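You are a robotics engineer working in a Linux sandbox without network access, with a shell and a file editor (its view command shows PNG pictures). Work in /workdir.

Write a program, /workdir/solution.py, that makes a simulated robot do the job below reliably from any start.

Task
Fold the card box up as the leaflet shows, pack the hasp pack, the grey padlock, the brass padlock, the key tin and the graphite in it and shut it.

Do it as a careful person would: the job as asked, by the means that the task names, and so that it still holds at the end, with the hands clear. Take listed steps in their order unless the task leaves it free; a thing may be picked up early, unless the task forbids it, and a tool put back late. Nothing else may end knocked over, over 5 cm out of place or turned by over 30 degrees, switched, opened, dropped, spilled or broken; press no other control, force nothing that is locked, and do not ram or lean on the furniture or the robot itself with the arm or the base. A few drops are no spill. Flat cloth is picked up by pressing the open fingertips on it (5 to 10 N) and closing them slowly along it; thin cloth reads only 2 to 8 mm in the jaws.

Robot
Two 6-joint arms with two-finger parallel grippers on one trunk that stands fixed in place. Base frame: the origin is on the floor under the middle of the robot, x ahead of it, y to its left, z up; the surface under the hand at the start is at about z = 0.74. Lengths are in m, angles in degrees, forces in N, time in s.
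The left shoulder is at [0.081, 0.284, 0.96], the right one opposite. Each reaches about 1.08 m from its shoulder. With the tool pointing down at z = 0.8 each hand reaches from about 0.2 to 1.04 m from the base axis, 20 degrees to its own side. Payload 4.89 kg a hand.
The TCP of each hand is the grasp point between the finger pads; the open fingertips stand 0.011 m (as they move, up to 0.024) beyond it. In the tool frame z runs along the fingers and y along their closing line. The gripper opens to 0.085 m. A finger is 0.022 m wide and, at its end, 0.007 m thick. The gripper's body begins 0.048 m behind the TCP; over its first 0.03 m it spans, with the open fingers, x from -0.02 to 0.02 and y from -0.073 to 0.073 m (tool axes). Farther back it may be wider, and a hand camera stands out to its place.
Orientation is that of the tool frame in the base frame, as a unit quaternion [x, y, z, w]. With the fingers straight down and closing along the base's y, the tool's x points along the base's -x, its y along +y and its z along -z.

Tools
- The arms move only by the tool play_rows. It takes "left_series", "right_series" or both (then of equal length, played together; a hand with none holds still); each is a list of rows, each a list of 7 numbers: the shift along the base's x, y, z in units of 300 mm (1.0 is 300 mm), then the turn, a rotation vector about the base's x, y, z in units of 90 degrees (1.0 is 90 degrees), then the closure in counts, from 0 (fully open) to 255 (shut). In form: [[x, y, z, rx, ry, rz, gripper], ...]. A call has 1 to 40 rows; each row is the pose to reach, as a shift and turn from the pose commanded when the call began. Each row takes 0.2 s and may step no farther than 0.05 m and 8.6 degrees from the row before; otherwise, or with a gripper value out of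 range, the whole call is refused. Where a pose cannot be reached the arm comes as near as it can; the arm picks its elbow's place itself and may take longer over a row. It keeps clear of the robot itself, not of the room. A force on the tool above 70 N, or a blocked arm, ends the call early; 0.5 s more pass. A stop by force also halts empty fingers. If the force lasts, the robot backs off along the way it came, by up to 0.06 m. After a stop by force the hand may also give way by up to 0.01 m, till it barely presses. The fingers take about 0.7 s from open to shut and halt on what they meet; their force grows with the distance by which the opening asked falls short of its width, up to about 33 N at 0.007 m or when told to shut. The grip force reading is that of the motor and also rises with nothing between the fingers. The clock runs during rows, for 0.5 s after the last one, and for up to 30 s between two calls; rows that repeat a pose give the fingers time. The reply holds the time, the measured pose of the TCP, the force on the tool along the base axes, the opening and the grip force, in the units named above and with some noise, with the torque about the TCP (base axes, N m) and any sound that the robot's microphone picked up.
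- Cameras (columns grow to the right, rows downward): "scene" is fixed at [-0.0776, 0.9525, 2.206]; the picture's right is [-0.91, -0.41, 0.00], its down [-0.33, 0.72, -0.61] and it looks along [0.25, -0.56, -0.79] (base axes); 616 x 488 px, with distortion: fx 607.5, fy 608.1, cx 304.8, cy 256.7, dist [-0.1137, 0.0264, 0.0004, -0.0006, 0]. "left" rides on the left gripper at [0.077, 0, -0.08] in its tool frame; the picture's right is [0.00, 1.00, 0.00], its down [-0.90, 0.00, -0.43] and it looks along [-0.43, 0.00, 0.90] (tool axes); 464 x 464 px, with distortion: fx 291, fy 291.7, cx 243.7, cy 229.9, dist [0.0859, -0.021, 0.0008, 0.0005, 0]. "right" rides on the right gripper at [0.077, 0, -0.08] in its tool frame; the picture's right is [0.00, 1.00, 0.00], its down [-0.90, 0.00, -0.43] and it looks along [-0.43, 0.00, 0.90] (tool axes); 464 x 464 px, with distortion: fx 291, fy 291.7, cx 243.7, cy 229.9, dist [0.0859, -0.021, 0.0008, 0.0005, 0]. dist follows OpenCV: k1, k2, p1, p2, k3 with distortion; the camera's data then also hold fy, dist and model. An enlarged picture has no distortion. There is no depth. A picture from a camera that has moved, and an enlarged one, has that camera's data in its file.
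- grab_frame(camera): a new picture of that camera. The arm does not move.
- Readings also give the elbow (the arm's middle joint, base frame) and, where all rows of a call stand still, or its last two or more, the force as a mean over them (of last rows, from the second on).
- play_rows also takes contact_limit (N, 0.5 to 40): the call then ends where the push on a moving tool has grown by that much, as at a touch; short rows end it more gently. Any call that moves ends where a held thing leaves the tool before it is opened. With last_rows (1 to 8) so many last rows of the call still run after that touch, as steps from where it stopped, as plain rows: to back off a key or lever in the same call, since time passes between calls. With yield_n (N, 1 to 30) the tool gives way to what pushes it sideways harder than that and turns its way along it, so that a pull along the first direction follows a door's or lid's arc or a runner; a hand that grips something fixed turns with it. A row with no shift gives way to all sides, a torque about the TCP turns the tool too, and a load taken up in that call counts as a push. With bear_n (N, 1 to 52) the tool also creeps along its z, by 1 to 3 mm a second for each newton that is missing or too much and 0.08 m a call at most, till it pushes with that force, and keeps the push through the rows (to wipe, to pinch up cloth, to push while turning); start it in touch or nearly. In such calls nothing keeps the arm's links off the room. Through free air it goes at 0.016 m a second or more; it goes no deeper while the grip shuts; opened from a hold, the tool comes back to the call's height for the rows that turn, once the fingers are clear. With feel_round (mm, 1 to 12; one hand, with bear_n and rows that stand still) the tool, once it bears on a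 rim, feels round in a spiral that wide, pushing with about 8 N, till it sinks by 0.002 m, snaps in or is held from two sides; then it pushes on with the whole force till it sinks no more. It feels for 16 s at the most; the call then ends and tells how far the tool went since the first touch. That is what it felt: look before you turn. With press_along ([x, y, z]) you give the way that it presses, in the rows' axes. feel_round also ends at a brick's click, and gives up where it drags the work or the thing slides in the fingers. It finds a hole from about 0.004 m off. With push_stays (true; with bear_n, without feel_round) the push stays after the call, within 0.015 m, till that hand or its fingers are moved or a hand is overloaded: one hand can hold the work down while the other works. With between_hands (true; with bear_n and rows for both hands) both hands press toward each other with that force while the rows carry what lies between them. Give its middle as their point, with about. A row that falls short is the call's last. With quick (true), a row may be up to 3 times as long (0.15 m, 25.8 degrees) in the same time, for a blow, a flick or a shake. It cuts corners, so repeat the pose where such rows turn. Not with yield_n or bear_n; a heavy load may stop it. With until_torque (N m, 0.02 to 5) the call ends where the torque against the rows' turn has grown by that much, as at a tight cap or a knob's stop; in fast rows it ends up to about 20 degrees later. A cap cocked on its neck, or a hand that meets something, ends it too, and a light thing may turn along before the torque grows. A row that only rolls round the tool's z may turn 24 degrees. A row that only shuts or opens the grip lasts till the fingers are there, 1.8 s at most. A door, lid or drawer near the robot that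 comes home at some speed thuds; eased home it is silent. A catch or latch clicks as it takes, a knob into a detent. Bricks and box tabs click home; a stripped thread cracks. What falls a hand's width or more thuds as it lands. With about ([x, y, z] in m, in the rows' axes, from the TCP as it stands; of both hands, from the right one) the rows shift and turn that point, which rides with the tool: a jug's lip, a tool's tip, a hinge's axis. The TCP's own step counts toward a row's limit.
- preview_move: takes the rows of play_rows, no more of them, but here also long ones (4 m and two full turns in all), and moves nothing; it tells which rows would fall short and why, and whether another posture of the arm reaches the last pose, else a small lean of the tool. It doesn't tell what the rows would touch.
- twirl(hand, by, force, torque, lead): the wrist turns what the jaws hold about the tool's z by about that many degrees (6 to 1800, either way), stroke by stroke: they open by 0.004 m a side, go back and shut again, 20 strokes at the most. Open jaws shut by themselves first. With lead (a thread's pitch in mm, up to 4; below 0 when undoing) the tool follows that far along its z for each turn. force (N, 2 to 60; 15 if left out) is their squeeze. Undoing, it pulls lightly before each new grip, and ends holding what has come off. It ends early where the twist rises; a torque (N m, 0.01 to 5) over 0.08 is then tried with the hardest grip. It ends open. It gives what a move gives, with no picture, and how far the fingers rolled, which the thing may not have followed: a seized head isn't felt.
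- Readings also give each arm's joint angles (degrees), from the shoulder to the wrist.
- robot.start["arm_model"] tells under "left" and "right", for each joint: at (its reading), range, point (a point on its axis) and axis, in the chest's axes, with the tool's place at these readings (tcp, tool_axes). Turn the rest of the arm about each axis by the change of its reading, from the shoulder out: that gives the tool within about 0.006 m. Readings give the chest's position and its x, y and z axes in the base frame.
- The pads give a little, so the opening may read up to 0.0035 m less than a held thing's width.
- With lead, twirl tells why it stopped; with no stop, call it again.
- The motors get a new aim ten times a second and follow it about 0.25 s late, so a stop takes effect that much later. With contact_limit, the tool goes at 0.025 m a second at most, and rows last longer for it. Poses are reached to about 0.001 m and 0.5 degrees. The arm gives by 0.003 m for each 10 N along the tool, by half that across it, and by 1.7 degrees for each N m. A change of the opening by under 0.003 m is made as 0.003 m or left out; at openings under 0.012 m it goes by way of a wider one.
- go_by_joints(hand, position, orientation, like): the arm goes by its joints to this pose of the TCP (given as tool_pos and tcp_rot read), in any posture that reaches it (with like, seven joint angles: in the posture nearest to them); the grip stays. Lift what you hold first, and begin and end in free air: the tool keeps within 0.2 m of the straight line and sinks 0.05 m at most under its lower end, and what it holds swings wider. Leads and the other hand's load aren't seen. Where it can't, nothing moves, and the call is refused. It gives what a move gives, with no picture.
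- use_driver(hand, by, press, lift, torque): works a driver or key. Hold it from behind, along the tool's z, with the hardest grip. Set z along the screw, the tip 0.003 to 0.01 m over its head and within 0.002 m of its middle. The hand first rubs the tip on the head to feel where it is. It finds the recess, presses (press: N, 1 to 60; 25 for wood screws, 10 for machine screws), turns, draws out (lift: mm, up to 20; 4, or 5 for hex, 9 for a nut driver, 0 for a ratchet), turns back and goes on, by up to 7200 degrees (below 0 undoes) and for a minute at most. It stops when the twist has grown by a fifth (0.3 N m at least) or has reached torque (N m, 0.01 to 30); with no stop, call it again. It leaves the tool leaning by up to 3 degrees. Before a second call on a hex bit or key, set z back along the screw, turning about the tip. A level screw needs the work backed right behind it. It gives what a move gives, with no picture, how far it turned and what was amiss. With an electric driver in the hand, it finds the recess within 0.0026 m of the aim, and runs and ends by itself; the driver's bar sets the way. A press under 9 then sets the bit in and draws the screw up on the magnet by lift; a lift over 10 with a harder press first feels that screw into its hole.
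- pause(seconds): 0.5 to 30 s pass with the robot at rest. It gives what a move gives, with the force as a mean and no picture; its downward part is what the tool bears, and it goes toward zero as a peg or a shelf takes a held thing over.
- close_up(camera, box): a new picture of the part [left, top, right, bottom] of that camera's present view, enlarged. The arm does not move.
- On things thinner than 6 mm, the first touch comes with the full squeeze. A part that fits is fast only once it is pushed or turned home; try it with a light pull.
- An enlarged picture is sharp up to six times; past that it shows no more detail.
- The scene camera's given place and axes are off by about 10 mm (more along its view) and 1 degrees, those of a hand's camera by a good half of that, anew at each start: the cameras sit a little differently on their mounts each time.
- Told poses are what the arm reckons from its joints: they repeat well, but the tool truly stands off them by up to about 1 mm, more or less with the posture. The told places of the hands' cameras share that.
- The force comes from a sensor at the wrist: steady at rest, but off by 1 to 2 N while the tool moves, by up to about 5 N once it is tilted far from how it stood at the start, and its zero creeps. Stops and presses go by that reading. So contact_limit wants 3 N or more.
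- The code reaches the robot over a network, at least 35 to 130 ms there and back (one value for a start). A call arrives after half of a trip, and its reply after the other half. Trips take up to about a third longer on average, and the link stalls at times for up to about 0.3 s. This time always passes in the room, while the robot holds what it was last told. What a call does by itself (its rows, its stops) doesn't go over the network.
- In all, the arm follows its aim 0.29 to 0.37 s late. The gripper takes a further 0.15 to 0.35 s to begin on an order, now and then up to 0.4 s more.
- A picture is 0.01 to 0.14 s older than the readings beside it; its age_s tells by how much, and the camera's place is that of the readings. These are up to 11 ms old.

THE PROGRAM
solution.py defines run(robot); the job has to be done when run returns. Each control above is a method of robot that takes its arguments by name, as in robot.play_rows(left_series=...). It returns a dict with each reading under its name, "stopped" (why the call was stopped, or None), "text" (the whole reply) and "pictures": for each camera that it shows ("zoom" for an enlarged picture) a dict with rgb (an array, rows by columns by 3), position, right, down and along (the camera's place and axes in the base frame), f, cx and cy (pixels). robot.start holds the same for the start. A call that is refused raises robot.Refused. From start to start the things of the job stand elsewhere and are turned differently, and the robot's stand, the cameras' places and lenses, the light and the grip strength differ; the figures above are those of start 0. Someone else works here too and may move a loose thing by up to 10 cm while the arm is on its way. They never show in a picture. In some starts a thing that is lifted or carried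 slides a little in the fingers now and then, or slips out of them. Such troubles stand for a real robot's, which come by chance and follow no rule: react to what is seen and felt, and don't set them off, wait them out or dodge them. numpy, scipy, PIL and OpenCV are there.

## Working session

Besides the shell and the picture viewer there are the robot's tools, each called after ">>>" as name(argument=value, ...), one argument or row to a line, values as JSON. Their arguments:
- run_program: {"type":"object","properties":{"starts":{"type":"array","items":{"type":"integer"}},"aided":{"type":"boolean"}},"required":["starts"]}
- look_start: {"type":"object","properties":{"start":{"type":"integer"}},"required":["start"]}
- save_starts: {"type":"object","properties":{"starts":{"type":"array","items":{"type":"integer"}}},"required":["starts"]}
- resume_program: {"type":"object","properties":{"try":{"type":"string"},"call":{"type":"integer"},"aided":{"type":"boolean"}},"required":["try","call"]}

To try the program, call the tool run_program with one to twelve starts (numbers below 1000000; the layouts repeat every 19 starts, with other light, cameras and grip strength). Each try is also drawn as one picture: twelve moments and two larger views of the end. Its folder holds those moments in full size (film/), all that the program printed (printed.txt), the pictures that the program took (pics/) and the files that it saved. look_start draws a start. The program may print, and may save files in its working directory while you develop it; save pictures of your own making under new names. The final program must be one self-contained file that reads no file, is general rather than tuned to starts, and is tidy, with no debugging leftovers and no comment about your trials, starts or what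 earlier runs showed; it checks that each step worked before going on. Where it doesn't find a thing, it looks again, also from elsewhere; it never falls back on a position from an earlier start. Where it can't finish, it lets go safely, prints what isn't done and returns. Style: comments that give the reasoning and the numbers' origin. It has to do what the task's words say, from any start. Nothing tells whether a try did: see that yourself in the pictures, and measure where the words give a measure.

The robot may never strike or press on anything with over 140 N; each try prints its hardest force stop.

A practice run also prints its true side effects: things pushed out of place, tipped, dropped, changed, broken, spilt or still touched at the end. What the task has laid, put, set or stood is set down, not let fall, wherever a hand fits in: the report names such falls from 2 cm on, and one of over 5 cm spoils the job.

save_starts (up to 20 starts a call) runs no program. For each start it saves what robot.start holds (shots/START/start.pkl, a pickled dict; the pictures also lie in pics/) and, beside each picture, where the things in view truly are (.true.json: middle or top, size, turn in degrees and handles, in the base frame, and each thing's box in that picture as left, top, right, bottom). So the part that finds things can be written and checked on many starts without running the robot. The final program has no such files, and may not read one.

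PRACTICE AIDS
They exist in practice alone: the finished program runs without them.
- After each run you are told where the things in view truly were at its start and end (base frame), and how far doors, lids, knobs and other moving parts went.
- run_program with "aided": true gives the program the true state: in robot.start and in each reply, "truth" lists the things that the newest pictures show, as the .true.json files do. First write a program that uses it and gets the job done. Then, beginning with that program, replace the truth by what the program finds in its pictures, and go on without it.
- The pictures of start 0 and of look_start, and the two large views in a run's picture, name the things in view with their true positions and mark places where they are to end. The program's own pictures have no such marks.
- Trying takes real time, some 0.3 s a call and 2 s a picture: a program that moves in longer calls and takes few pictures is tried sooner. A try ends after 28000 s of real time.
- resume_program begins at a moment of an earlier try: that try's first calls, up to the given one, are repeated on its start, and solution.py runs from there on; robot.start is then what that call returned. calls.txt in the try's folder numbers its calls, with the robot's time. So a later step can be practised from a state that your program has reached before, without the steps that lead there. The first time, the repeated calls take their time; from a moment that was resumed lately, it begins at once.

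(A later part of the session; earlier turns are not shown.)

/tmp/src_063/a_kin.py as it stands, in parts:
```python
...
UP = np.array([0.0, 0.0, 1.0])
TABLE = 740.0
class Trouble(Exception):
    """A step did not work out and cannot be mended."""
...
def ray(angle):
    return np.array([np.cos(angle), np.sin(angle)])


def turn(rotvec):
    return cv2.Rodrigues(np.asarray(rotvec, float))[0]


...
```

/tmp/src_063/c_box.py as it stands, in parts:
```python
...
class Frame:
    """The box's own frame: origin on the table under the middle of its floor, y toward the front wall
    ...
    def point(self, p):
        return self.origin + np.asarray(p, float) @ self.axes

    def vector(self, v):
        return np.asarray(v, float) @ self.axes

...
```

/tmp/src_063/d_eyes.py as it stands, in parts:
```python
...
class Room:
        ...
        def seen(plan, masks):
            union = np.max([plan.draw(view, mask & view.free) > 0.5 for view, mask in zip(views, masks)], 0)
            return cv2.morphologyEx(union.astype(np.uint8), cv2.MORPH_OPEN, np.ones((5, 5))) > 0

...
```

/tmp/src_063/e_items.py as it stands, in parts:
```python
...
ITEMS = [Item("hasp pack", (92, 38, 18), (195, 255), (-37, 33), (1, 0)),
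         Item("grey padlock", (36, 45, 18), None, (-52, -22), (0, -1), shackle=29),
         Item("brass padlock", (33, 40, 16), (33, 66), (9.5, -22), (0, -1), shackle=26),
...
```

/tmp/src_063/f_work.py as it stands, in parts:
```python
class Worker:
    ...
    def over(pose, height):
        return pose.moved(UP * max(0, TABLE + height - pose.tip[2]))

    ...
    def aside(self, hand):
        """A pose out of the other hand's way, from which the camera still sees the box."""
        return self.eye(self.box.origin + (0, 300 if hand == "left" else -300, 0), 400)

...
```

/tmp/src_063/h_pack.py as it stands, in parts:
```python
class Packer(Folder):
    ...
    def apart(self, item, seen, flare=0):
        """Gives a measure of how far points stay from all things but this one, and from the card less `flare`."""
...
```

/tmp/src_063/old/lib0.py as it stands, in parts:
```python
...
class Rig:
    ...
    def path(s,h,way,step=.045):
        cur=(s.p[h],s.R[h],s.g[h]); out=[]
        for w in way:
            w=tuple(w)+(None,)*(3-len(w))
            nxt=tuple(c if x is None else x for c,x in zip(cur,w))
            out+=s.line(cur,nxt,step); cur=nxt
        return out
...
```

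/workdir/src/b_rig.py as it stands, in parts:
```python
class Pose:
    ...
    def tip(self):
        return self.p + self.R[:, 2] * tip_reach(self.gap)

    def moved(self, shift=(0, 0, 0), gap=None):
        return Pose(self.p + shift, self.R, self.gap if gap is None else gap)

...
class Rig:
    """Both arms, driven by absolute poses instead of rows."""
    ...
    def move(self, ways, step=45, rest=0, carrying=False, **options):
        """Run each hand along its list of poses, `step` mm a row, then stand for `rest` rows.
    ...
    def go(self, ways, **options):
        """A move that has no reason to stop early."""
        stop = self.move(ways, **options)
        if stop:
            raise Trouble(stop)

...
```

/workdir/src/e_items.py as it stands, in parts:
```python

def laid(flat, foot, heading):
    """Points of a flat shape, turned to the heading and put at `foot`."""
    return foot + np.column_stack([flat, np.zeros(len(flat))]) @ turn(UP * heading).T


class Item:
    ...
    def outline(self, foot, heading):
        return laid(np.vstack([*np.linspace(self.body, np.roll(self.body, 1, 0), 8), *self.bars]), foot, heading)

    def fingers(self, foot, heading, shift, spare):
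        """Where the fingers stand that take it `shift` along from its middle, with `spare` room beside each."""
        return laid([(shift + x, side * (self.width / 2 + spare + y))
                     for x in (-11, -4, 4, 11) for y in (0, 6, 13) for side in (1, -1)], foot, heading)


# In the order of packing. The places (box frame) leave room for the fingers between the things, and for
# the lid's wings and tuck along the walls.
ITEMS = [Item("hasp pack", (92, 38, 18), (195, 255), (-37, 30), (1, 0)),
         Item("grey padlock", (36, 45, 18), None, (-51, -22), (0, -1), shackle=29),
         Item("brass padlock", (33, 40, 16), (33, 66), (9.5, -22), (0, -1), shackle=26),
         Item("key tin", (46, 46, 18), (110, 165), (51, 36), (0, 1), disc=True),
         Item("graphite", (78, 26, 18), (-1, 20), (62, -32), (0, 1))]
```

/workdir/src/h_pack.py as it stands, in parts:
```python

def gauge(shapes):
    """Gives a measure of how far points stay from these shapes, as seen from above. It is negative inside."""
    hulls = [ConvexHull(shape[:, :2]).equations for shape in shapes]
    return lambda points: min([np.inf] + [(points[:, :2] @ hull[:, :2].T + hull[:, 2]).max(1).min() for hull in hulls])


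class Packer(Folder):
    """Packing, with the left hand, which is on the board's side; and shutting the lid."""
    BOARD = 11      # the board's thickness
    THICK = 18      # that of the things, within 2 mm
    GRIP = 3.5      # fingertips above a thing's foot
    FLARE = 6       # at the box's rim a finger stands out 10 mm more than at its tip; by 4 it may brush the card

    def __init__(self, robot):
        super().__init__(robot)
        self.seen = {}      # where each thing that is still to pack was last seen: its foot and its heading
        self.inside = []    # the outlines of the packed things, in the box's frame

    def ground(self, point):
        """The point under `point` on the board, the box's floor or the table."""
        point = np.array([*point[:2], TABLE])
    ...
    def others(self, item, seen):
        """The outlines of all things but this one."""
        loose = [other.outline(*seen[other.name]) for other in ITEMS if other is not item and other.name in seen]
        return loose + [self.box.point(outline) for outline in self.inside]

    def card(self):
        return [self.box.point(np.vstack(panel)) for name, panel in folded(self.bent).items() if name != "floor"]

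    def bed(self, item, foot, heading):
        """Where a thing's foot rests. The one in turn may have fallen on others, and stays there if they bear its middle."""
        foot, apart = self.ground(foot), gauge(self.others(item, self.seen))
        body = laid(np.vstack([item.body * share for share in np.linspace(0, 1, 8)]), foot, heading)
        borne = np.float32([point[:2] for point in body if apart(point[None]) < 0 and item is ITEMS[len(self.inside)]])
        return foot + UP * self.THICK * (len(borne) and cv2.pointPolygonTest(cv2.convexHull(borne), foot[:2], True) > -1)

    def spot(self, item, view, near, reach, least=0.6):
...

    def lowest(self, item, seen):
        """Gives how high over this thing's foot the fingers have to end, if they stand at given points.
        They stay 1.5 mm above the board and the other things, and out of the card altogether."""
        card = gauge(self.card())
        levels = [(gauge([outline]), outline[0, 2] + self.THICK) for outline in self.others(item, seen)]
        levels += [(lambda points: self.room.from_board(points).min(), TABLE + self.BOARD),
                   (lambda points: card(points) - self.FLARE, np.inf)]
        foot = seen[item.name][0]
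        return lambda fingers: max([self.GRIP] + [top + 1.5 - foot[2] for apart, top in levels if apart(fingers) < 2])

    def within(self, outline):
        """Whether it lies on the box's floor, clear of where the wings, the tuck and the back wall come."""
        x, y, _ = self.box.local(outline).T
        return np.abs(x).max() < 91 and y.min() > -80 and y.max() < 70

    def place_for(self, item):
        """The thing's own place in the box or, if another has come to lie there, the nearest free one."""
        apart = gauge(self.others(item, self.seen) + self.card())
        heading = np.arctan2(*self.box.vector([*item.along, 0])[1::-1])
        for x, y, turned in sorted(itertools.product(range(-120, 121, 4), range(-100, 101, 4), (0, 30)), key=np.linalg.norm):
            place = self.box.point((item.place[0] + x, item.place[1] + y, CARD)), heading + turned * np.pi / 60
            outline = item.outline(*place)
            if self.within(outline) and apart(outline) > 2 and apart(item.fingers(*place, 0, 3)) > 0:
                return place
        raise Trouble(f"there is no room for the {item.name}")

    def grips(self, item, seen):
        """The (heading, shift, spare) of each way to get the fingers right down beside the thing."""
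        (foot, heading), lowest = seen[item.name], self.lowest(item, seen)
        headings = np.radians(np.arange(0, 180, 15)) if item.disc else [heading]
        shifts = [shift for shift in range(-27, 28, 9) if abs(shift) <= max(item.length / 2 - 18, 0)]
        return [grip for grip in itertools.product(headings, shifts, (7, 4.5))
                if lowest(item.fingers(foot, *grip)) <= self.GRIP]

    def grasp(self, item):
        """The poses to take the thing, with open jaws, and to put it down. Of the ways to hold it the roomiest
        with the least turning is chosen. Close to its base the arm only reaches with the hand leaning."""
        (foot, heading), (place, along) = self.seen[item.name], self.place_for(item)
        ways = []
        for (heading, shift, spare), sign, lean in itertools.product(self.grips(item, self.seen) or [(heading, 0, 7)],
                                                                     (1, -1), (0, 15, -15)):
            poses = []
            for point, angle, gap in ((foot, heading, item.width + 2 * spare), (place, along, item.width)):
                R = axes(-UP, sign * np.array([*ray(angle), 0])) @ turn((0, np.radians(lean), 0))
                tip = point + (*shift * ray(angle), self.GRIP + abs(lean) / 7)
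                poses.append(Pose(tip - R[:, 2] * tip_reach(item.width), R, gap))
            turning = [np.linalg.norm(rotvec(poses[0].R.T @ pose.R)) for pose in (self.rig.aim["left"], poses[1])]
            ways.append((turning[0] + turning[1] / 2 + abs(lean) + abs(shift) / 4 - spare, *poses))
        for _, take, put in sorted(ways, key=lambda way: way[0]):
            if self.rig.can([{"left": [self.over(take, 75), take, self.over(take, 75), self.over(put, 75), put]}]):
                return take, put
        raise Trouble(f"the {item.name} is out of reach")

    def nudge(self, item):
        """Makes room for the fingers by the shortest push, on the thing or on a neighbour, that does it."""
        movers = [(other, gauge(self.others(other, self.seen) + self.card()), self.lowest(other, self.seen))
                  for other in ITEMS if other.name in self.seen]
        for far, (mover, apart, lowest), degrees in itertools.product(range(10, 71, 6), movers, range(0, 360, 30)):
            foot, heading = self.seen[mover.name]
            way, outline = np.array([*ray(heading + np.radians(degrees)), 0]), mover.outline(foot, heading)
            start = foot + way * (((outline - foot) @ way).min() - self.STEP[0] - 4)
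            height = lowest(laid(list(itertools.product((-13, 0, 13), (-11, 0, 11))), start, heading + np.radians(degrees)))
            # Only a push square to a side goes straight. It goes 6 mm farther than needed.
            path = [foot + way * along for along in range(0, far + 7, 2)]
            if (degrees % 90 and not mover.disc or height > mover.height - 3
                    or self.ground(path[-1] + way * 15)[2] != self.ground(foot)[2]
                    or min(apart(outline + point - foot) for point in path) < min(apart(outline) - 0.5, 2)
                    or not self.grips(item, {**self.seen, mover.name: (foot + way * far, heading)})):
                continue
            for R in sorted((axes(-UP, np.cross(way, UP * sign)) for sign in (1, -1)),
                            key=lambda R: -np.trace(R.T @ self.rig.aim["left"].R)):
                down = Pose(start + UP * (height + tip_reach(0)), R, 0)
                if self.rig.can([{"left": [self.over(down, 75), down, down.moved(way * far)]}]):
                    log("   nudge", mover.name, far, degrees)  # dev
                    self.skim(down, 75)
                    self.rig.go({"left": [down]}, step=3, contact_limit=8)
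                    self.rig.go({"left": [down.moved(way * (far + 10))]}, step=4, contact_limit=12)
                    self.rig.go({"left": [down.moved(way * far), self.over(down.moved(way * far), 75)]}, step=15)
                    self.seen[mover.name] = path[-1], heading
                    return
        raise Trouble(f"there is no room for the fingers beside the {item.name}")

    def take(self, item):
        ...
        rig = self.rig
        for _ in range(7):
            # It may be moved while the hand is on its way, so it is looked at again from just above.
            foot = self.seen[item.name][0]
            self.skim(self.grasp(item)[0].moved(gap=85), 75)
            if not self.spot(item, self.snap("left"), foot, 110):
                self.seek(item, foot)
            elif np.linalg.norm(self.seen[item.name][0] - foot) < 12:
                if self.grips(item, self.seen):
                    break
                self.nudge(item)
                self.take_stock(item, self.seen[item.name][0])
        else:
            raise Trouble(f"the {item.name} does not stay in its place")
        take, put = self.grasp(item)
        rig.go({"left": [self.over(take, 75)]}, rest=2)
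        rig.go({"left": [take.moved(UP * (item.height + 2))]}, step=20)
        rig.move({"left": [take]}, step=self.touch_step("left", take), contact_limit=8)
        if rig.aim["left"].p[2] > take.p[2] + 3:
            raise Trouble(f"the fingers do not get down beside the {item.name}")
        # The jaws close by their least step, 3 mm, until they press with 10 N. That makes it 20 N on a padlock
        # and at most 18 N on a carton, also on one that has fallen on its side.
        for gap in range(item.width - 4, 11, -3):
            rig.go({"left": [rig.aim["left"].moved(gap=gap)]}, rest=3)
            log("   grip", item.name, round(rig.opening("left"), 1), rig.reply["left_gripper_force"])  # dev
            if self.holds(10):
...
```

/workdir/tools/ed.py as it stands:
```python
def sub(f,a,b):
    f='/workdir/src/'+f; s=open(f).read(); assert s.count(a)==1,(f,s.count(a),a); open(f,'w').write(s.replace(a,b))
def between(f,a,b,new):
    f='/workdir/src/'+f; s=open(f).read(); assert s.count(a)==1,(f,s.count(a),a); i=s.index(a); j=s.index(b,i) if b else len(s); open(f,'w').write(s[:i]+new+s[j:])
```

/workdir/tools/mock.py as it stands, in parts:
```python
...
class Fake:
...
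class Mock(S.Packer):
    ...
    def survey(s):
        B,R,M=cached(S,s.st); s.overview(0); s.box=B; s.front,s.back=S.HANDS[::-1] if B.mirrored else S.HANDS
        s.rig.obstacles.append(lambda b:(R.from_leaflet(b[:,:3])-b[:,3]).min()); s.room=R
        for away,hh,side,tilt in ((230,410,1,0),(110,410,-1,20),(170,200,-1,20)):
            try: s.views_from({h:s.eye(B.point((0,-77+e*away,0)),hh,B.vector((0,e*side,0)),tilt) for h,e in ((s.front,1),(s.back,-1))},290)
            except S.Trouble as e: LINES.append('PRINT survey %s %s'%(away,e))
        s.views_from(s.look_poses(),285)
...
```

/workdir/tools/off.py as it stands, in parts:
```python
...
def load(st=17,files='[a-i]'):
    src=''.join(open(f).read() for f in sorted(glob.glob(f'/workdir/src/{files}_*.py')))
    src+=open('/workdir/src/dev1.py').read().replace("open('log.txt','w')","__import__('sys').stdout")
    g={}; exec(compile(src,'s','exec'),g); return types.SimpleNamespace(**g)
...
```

```bash
cd /workdir
cat > tools/lay.py <<'E'
import sys; sys.path.insert(0,'/workdir/tools')
from off import *
import itertools, shutil
from scipy.optimize import minimize
S=load(); G=S.Rig.move.__globals__; IT=G['ITEMS']; gauge=G['gauge']
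from scipy.spatial import ConvexHull
def prep(it,a):
    o=it.outline(np.zeros(3),a)[:,:2]; return o,ConvexHull(o).equations,it.fingers(np.zeros(3),a,0,4.5)[:,:2]
def d(p,h): return (p@h[:,:2].T+h[:,2]).max(1).min()
def margins(x,P):
    x=x.reshape(5,2); m=[]
    for i,(o,h,f) in enumerate(P):
        O,F=o+x[i],f+x[i]
        m+=[91-O[:,0].max(),91+O[:,0].min(),70-O[:,1].max(),80+O[:,1].min()]
        m+=[99.8-8-F[:,0].max(),99.8-8+F[:,0].min(),80.7-8-F[:,1].max(),84.5-8+F[:,1].min()]
        for j in range(i):
            m+=[(max(d(O-x[j],P[j][1]),-50) if d(O-x[j],P[j][1])<d(P[j][0]+x[j]-x[i],h) else d(P[j][0]+x[j]-x[i],h))-4, d(F-x[j],P[j][1])-2]
    return np.array(m)
rng=np.random.default_rng(int(sys.argv[1])); res=[]
import time; t0=time.time()
while time.time()-t0<150:
    hs=[rng.choice([0,90]),rng.choice([0,90,180,270]),rng.choice([0,90,180,270]),rng.choice([0,90]),rng.choice([0,90])]
    P=[prep(it,np.radians(a)) for it,a in zip(IT,hs)]
    x=np.r_[rng.uniform(-60,60,10),-20]
    r=minimize(lambda x:-x[10],x,jac=lambda x:np.r_[np.zeros(10),-1],constraints={'type':'ineq','fun':lambda x:margins(x[:10],P)-x[10]},method='SLSQP',options={'maxiter':40})
    res.append((margins(r.x[:10],P).min().round(1),[int(h) for h in hs],r.x[:10].round().astype(int).reshape(5,2).tolist()))
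for r in sorted(res,reverse=True)[:6]: print(r)
print(len(res))
E
(OMP_NUM_THREADS=1 python3 tools/lay.py 1 & OMP_NUM_THREADS=1 python3 tools/lay.py 2; wait)
```

```text
(np.float64(0.1), [90, 90, 270, 90, 90], [[-9, -30], [52, -41], [54, 52], [-14, 45], [-61, 4]])
(np.float64(0.0), [90, 180, 90, 90, 90], [[55, 23], [-44, 33], [-3, -11], [27, -56], [-43, -41]])
(np.float64(-0.3), [0, 0, 270, 90, 90], [[-45, 2], [44, -37], [-13, -38], [-48, 47], [55, 31]])
(np.float64(-1.0), [0, 180, 270, 90, 0], [[46, 37], [-22, 31], [-42, -33], [20, -8], [53, -47]])
(np.float64(-1.2), [90, 180, 270, 0, 90], [[57, -35], [-43, -32], [-45, 53], [24, 33], [6, -42]])
(np.float64(-1.2), [90, 180, 270, 0, 0], [[56, -35], [-39, 31], [17, 54], [12, -37], [-53, -27]])
1124
(np.float64(2.7), [90, 180, 180, 0, 90], [[-3, -27], [70, 30], [-46, -36], [-60, 29], [51, -38]])
(np.float64(2.6), [0, 90, 270, 0, 90], [[41, 34], [-49, -59], [-51, 43], [1, -31], [59, -31]])
(np.float64(-0.0), [0, 0, 270, 0, 90], [[45, -38], [-73, -37], [-54, 54], [-14, 11], [49, 27]])
(np.float64(-0.6), [0, 180, 270, 0, 90], [[45, -41], [12, 20], [-55, 54], [-47, -34], [62, 24]])
(np.float64(-0.8), [90, 0, 270, 0, 0], [[-56, -35], [40, -34], [43, 54], [-5, 4], [-46, 43]])
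(np.float64(-1.0), [0, 180, 0, 90, 90], [[45, -41], [-45, -37], [-38, 36], [14, 4], [62, 32]])
1114
```

```bash
cd /workdir && python3 - <<'E'
import sys; sys.path.insert(0,'tools')
from ed import *
sub('e_items.py','None, (-51, -22), (0, -1)','None, (-52, -22), (0, -1)')
between('e_items.py','''    def fingers(self''','''

# In the order of packing''','''    def fingers(self, foot, heading, shift, spare):
        """Where the fingers stand that take it `shift` along from its middle, with `spare` room beside each."""
        return foot + np.vstack([(FINGER + (shift, self.width / 2 + spare, 0)) * (1, side, 1)
                                 for side in (1, -1)]) @ turn(UP * heading).T
''')
sub('e_items.py','''def laid(flat''','''# Points on a finger: along its width, out from its pad and up from its tip. It is thin at the tip only, and
# flares toward the knuckle; the last 4 mm of that flare are left out, since they merely brush the card aside.
FINGER = np.array([(x, y, z) for x in (-11, -4, 4, 11) for y, z in ((0, 0), (6, 0), (13, 6.5), (19, 38))])


def laid(flat''')
between('h_pack.py','''def gauge(''','''class Packer(''','''def gauge(shapes):
    """Gives a measure of how far each of some points stays from these shapes, seen from above; negative inside."""
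    hulls = [ConvexHull(shape[:, :2]).equations for shape in shapes]
    return lambda points: np.min([np.full(len(points), np.inf)] +
                                 [(points[:, :2] @ hull[:, :2].T + hull[:, 2]).max(1) for hull in hulls], 0)


''')
sub('h_pack.py','''    FLARE = 6       # at the box's rim a finger stands out 10 mm more than at its tip; by 4 it may brush the card
''','')
sub('h_pack.py','''        borne = np.float32([point[:2] for point in body if apart(point[None]) < 0 and item is ITEMS[len(self.inside)]])
        return foot + UP * self.THICK * (len(borne) and cv2.pointPolygonTest(cv2.convexHull(borne), foot[:2], True) > -1)
''','''        borne = np.float32(body[apart(body) < 0, :2])
        on_top = item is ITEMS[len(self.inside)] and len(borne) and cv2.pointPolygonTest(cv2.convexHull(borne), foot[:2], True) > -1
        return foot + UP * self.THICK * on_top
''')
between('h_pack.py','''    def lowest(''','''    def within(''','''    def rise(self, item, seen):
        """Gives how far fingers at this thing's foot have to be raised to miss the board, the card and the other things."""
        levels = [(gauge([outline]), outline[0, 2] + self.THICK) for outline in self.others(item, seen)]
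        levels += [(gauge([panel]), panel[:, 2].max()) for panel in self.card()]
        levels += [(self.room.from_board, TABLE + self.BOARD)]
        return lambda fingers: max(np.max(top + 1 - fingers[apart(fingers) < 2, 2], initial=self.GRIP) for apart, top in levels)

''')
sub('h_pack.py','''        apart = gauge(self.others(item, self.seen) + self.card())
        heading = np''','''        apart, rise = gauge(self.others(item, self.seen)), self.rise(item, self.seen)
        heading = np''')
sub('h_pack.py','''apart(outline) > 2 and apart(item.fingers(*place, 0, 3)) > 0:''','''apart(outline).min() > 2 and rise(item.fingers(*place, 0, 1)) <= self.GRIP:''')
between('h_pack.py','''    def grips(self''','''    def grasp(''','''    def grips(self, item, seen, highest=GRIP):
        """The (heading, shift, spare, height) of each way to get the fingertips down beside the thing."""
        (foot, heading), rise = seen[item.name], self.rise(item, seen)
        headings = np.radians(np.arange(0, 180, 15)) if item.disc else [heading]
        shifts = [shift for shift in range(-27, 28, 9) if abs(shift) <= max(item.length / 2 - 18, 0)]
        grips = [(*grip, rise(item.fingers(foot, *grip))) for grip in itertools.product(headings, shifts, (7, 4.5, 3))]
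        return [grip for grip in grips if grip[3] <= highest]

''')
sub('h_pack.py','''        ways = []
        for (heading, shift, spare), sign, lean in itertools.product(self.grips(item, self.seen) or [(heading, 0, 7)],
                                                                     (1, -1), (0, 15, -15)):
''','''        ways, grips = [], self.grips(item, self.seen, item.height - 3) or [(heading, 0, 7, self.GRIP)]
        for (heading, shift, spare, height), sign, lean in itertools.product(grips, (1, -1), (0, 15, -15)):
''')
sub('h_pack.py','''self.GRIP + abs(lean) / 7)''','''height + abs(lean) / 7)''')
sub('h_pack.py','''abs(shift) / 4 - spare''','''abs(shift) / 4 + 3 * height - spare''')
sub('h_pack.py','''Of the ways to hold it the roomiest
        with the least turning is chosen.''','''Of the ways to hold it the deepest and
        roomiest with the least turning is chosen.''')
sub('h_pack.py','''self.lowest(other, self.seen))''','''self.rise(other, self.seen))''')
sub('h_pack.py','''(mover, apart, lowest)''','''(mover, apart, rise)''')
sub('h_pack.py','''            height = lowest(laid(list(itertools.product((-13, 0, 13), (-11, 0, 11))), start, heading + np.radians(degrees)))
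''','''            height = rise(start + np.vstack([FINGER, FINGER * (1, -1, 1)]) @ turn(UP * (heading + np.radians(degrees + 90))).T)
''')
sub('h_pack.py','''min(apart(outline + point - foot) for point in path) < min(apart(outline) - 0.5, 2)''','''min(apart(outline + point - foot).min() for point in path) < min(apart(outline).min() - 0.5, 2)''')
sub('h_pack.py','''                    self.seen[mover.name] = path[-1], heading
                    return
        raise Trouble(f"there is no room for the fingers beside the {item.name}")
''','''                    self.seen[mover.name] = path[-1], heading
                    return True
        return False
''')
sub('h_pack.py','''on the thing or on a neighbour, that does it."""''','''on the thing or on a neighbour, that does it, if any does."""''')
sub('h_pack.py','''                if self.grips(item, self.seen):
                    break
                self.nudge(item)
''','''                # A grip by the thing's upper edge alone is the last resort.
                if self.grips(item, self.seen) or not self.nudge(item):
                    break
''')
sub('h_pack.py','''        take, put = self.grasp(item)
        rig.go({"left": [self.over(take, 75)]}, rest=2)
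        rig.go({"left": [take.moved(UP * (item.height + 2))]}, step=20)
''','''        if not self.grips(item, self.seen, item.height - 3):
            raise Trouble(f"there is no room for the fingers beside the {item.name}")
        take, put = self.grasp(item)
        rig.go({"left": [self.over(take, 75)]}, rest=2)
        rig.go({"left": [take.moved(UP * (item.height + 2))]}, step=20)
''')
E
cat > tools/repick.py <<'E'
"""How often can a thing that has fallen somewhere in the box be taken up again?"""
import sys; sys.path.insert(0,'/workdir/tools')
from mock import *
import pickle,collections
st=pickle.load(open('/workdir/runs/062_start181/state13.pkl','rb'))
j=Mock(Fake(10)); j.st=10; j.survey()
j.box=S.Frame.__new__(S.Frame); j.box.__dict__.update(st['box']); j.room.__dict__.update(st['room']); j.bent=st['bent']
j.rig.can=lambda s:True; j.skim=lambda *a,**k:None; j.rig.go=lambda *a,**k:None
IT=G['ITEMS']; rng=np.random.default_rng(0)
for k,it in enumerate(IT):
    j.inside=[o.outline(np.array([*o.place,3.]),np.arctan2(*o.along[::-1])) for o in IT[:k]]
    c=collections.Counter(); t0=time.time(); bad=[]
    for n in range(40):
        own=n<10
        while True:
            p=np.array([*(np.array(it.place)+rng.normal(0,2,2) if own else rng.uniform(-80,80,2)),3]); a=np.arctan2(*it.along[::-1])+rng.normal(0,.03 if own else .8)
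            o=it.outline(p,a)
            if abs(o[:,0]).max()<99.8 and abs(o[:,1]).max()<80.7: break
        j.seen={}; h=np.arctan2(*j.box.vector([*S.ray(a),0])[1::-1]); j.seen={it.name:(j.bed(it,j.box.point(p),h),h)}
        up=j.seen[it.name][0][2]>750
        r='deep' if j.grips(it,j.seen) else 'nudge' if j.nudge(it) else 'shallow' if j.grips(it,j.seen,it.height-3) else 'NONE'
        c[('own ' if own else 'top ' if up else '')+r]+=1
        if r=='NONE': bad.append((p[:2].round().tolist(),round(np.degrees(a)),j.within(j.box.point(o))))
    print(it.name,dict(c),round(time.time()-t0),'\n   ',bad)
E
OMP_NUM_THREADS=1 python3 tools/repick.py
```

```text
hasp pack {'own deep': 10, 'deep': 29, 'shallow': 1} 0 
    []
grey padlock {'own deep': 8, 'own shallow': 2, 'NONE': 7, 'top deep': 5, 'deep': 8, 'top nudge': 1, 'nudge': 6, 'shallow': 2, 'top NONE': 1} 1 
    [([-17.0, -5.0], -140, np.True_), ([29.0, 54.0], -84, np.False_), ([-23.0, 5.0], -226, np.True_), ([18.0, 31.0], -104, np.True_), ([-61.0, 1.0], -54, np.True_), ([69.0, -10.0], -76, np.False_), ([-11.0, 42.0], -31, np.False_), ([-11.0, 2.0], -56, np.True_)]
brass padlock {'own deep': 9, 'own shallow': 1, 'NONE': 14, 'top deep': 8, 'nudge': 4, 'deep': 4} 1 
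    [([63.0, -6.0], -86, np.True_), ([62.0, -37.0], -95, np.False_), ([30.0, 14.0], -160, np.True_), ([-13.0, -19.0], -137, np.True_), ([4.0, -6.0], -7, np.True_), ([16.0, 46.0], -62, np.False_), ([-29.0, -20.0], -33, np.True_), ([-4.0, 52.0], -48, np.False_), ([12.0, 47.0], 20, np.False_), ([-11.0, 54.0], -83, np.False_), ([10.0, 16.0], -139, np.True_), ([-5.0, 53.0], -106, np.False_), ([73.0, 35.0], -98, np.False_), ([71.0, 48.0], -68, np.False_)]
key tin {'own deep': 10, 'deep': 8, 'top deep': 17, 'top nudge': 1, 'shallow': 3, 'NONE': 1} 1 
    [([-75.0, -51.0], 71, np.False_)]
graphite {'own deep': 9, 'own shallow': 1, 'deep': 5, 'top deep': 21, 'NONE': 3, 'top NONE': 1} 1 
    [([51.0, 10.0], 43, np.True_), ([34.0, -25.0], 79, np.True_), ([-56.0, -65.0], 176, np.False_), ([41.0, -34.0], 86, np.True_)]
```

```bash
cd /workdir && ls && wc -l src/*.py
```

```text
pics
runs
shots
solution.py
src
start0
tools
v
   121 src/a_kin.py
   168 src/b_rig.py
    93 src/c_box.py
   299 src/d_eyes.py
    89 src/dev1.py
    88 src/e_items.py
   312 src/f_work.py
   318 src/g_fold.py
   389 src/h_pack.py
    26 src/hook_drag.py
     2 src/hook_fw.py
     8 src/hook_jam.py
    15 src/hook_lock.py
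    28 src/hook_prev.py
    11 src/hook_trace.py
    13 src/i_run.py
    29 src/m.py
  2009 total
```

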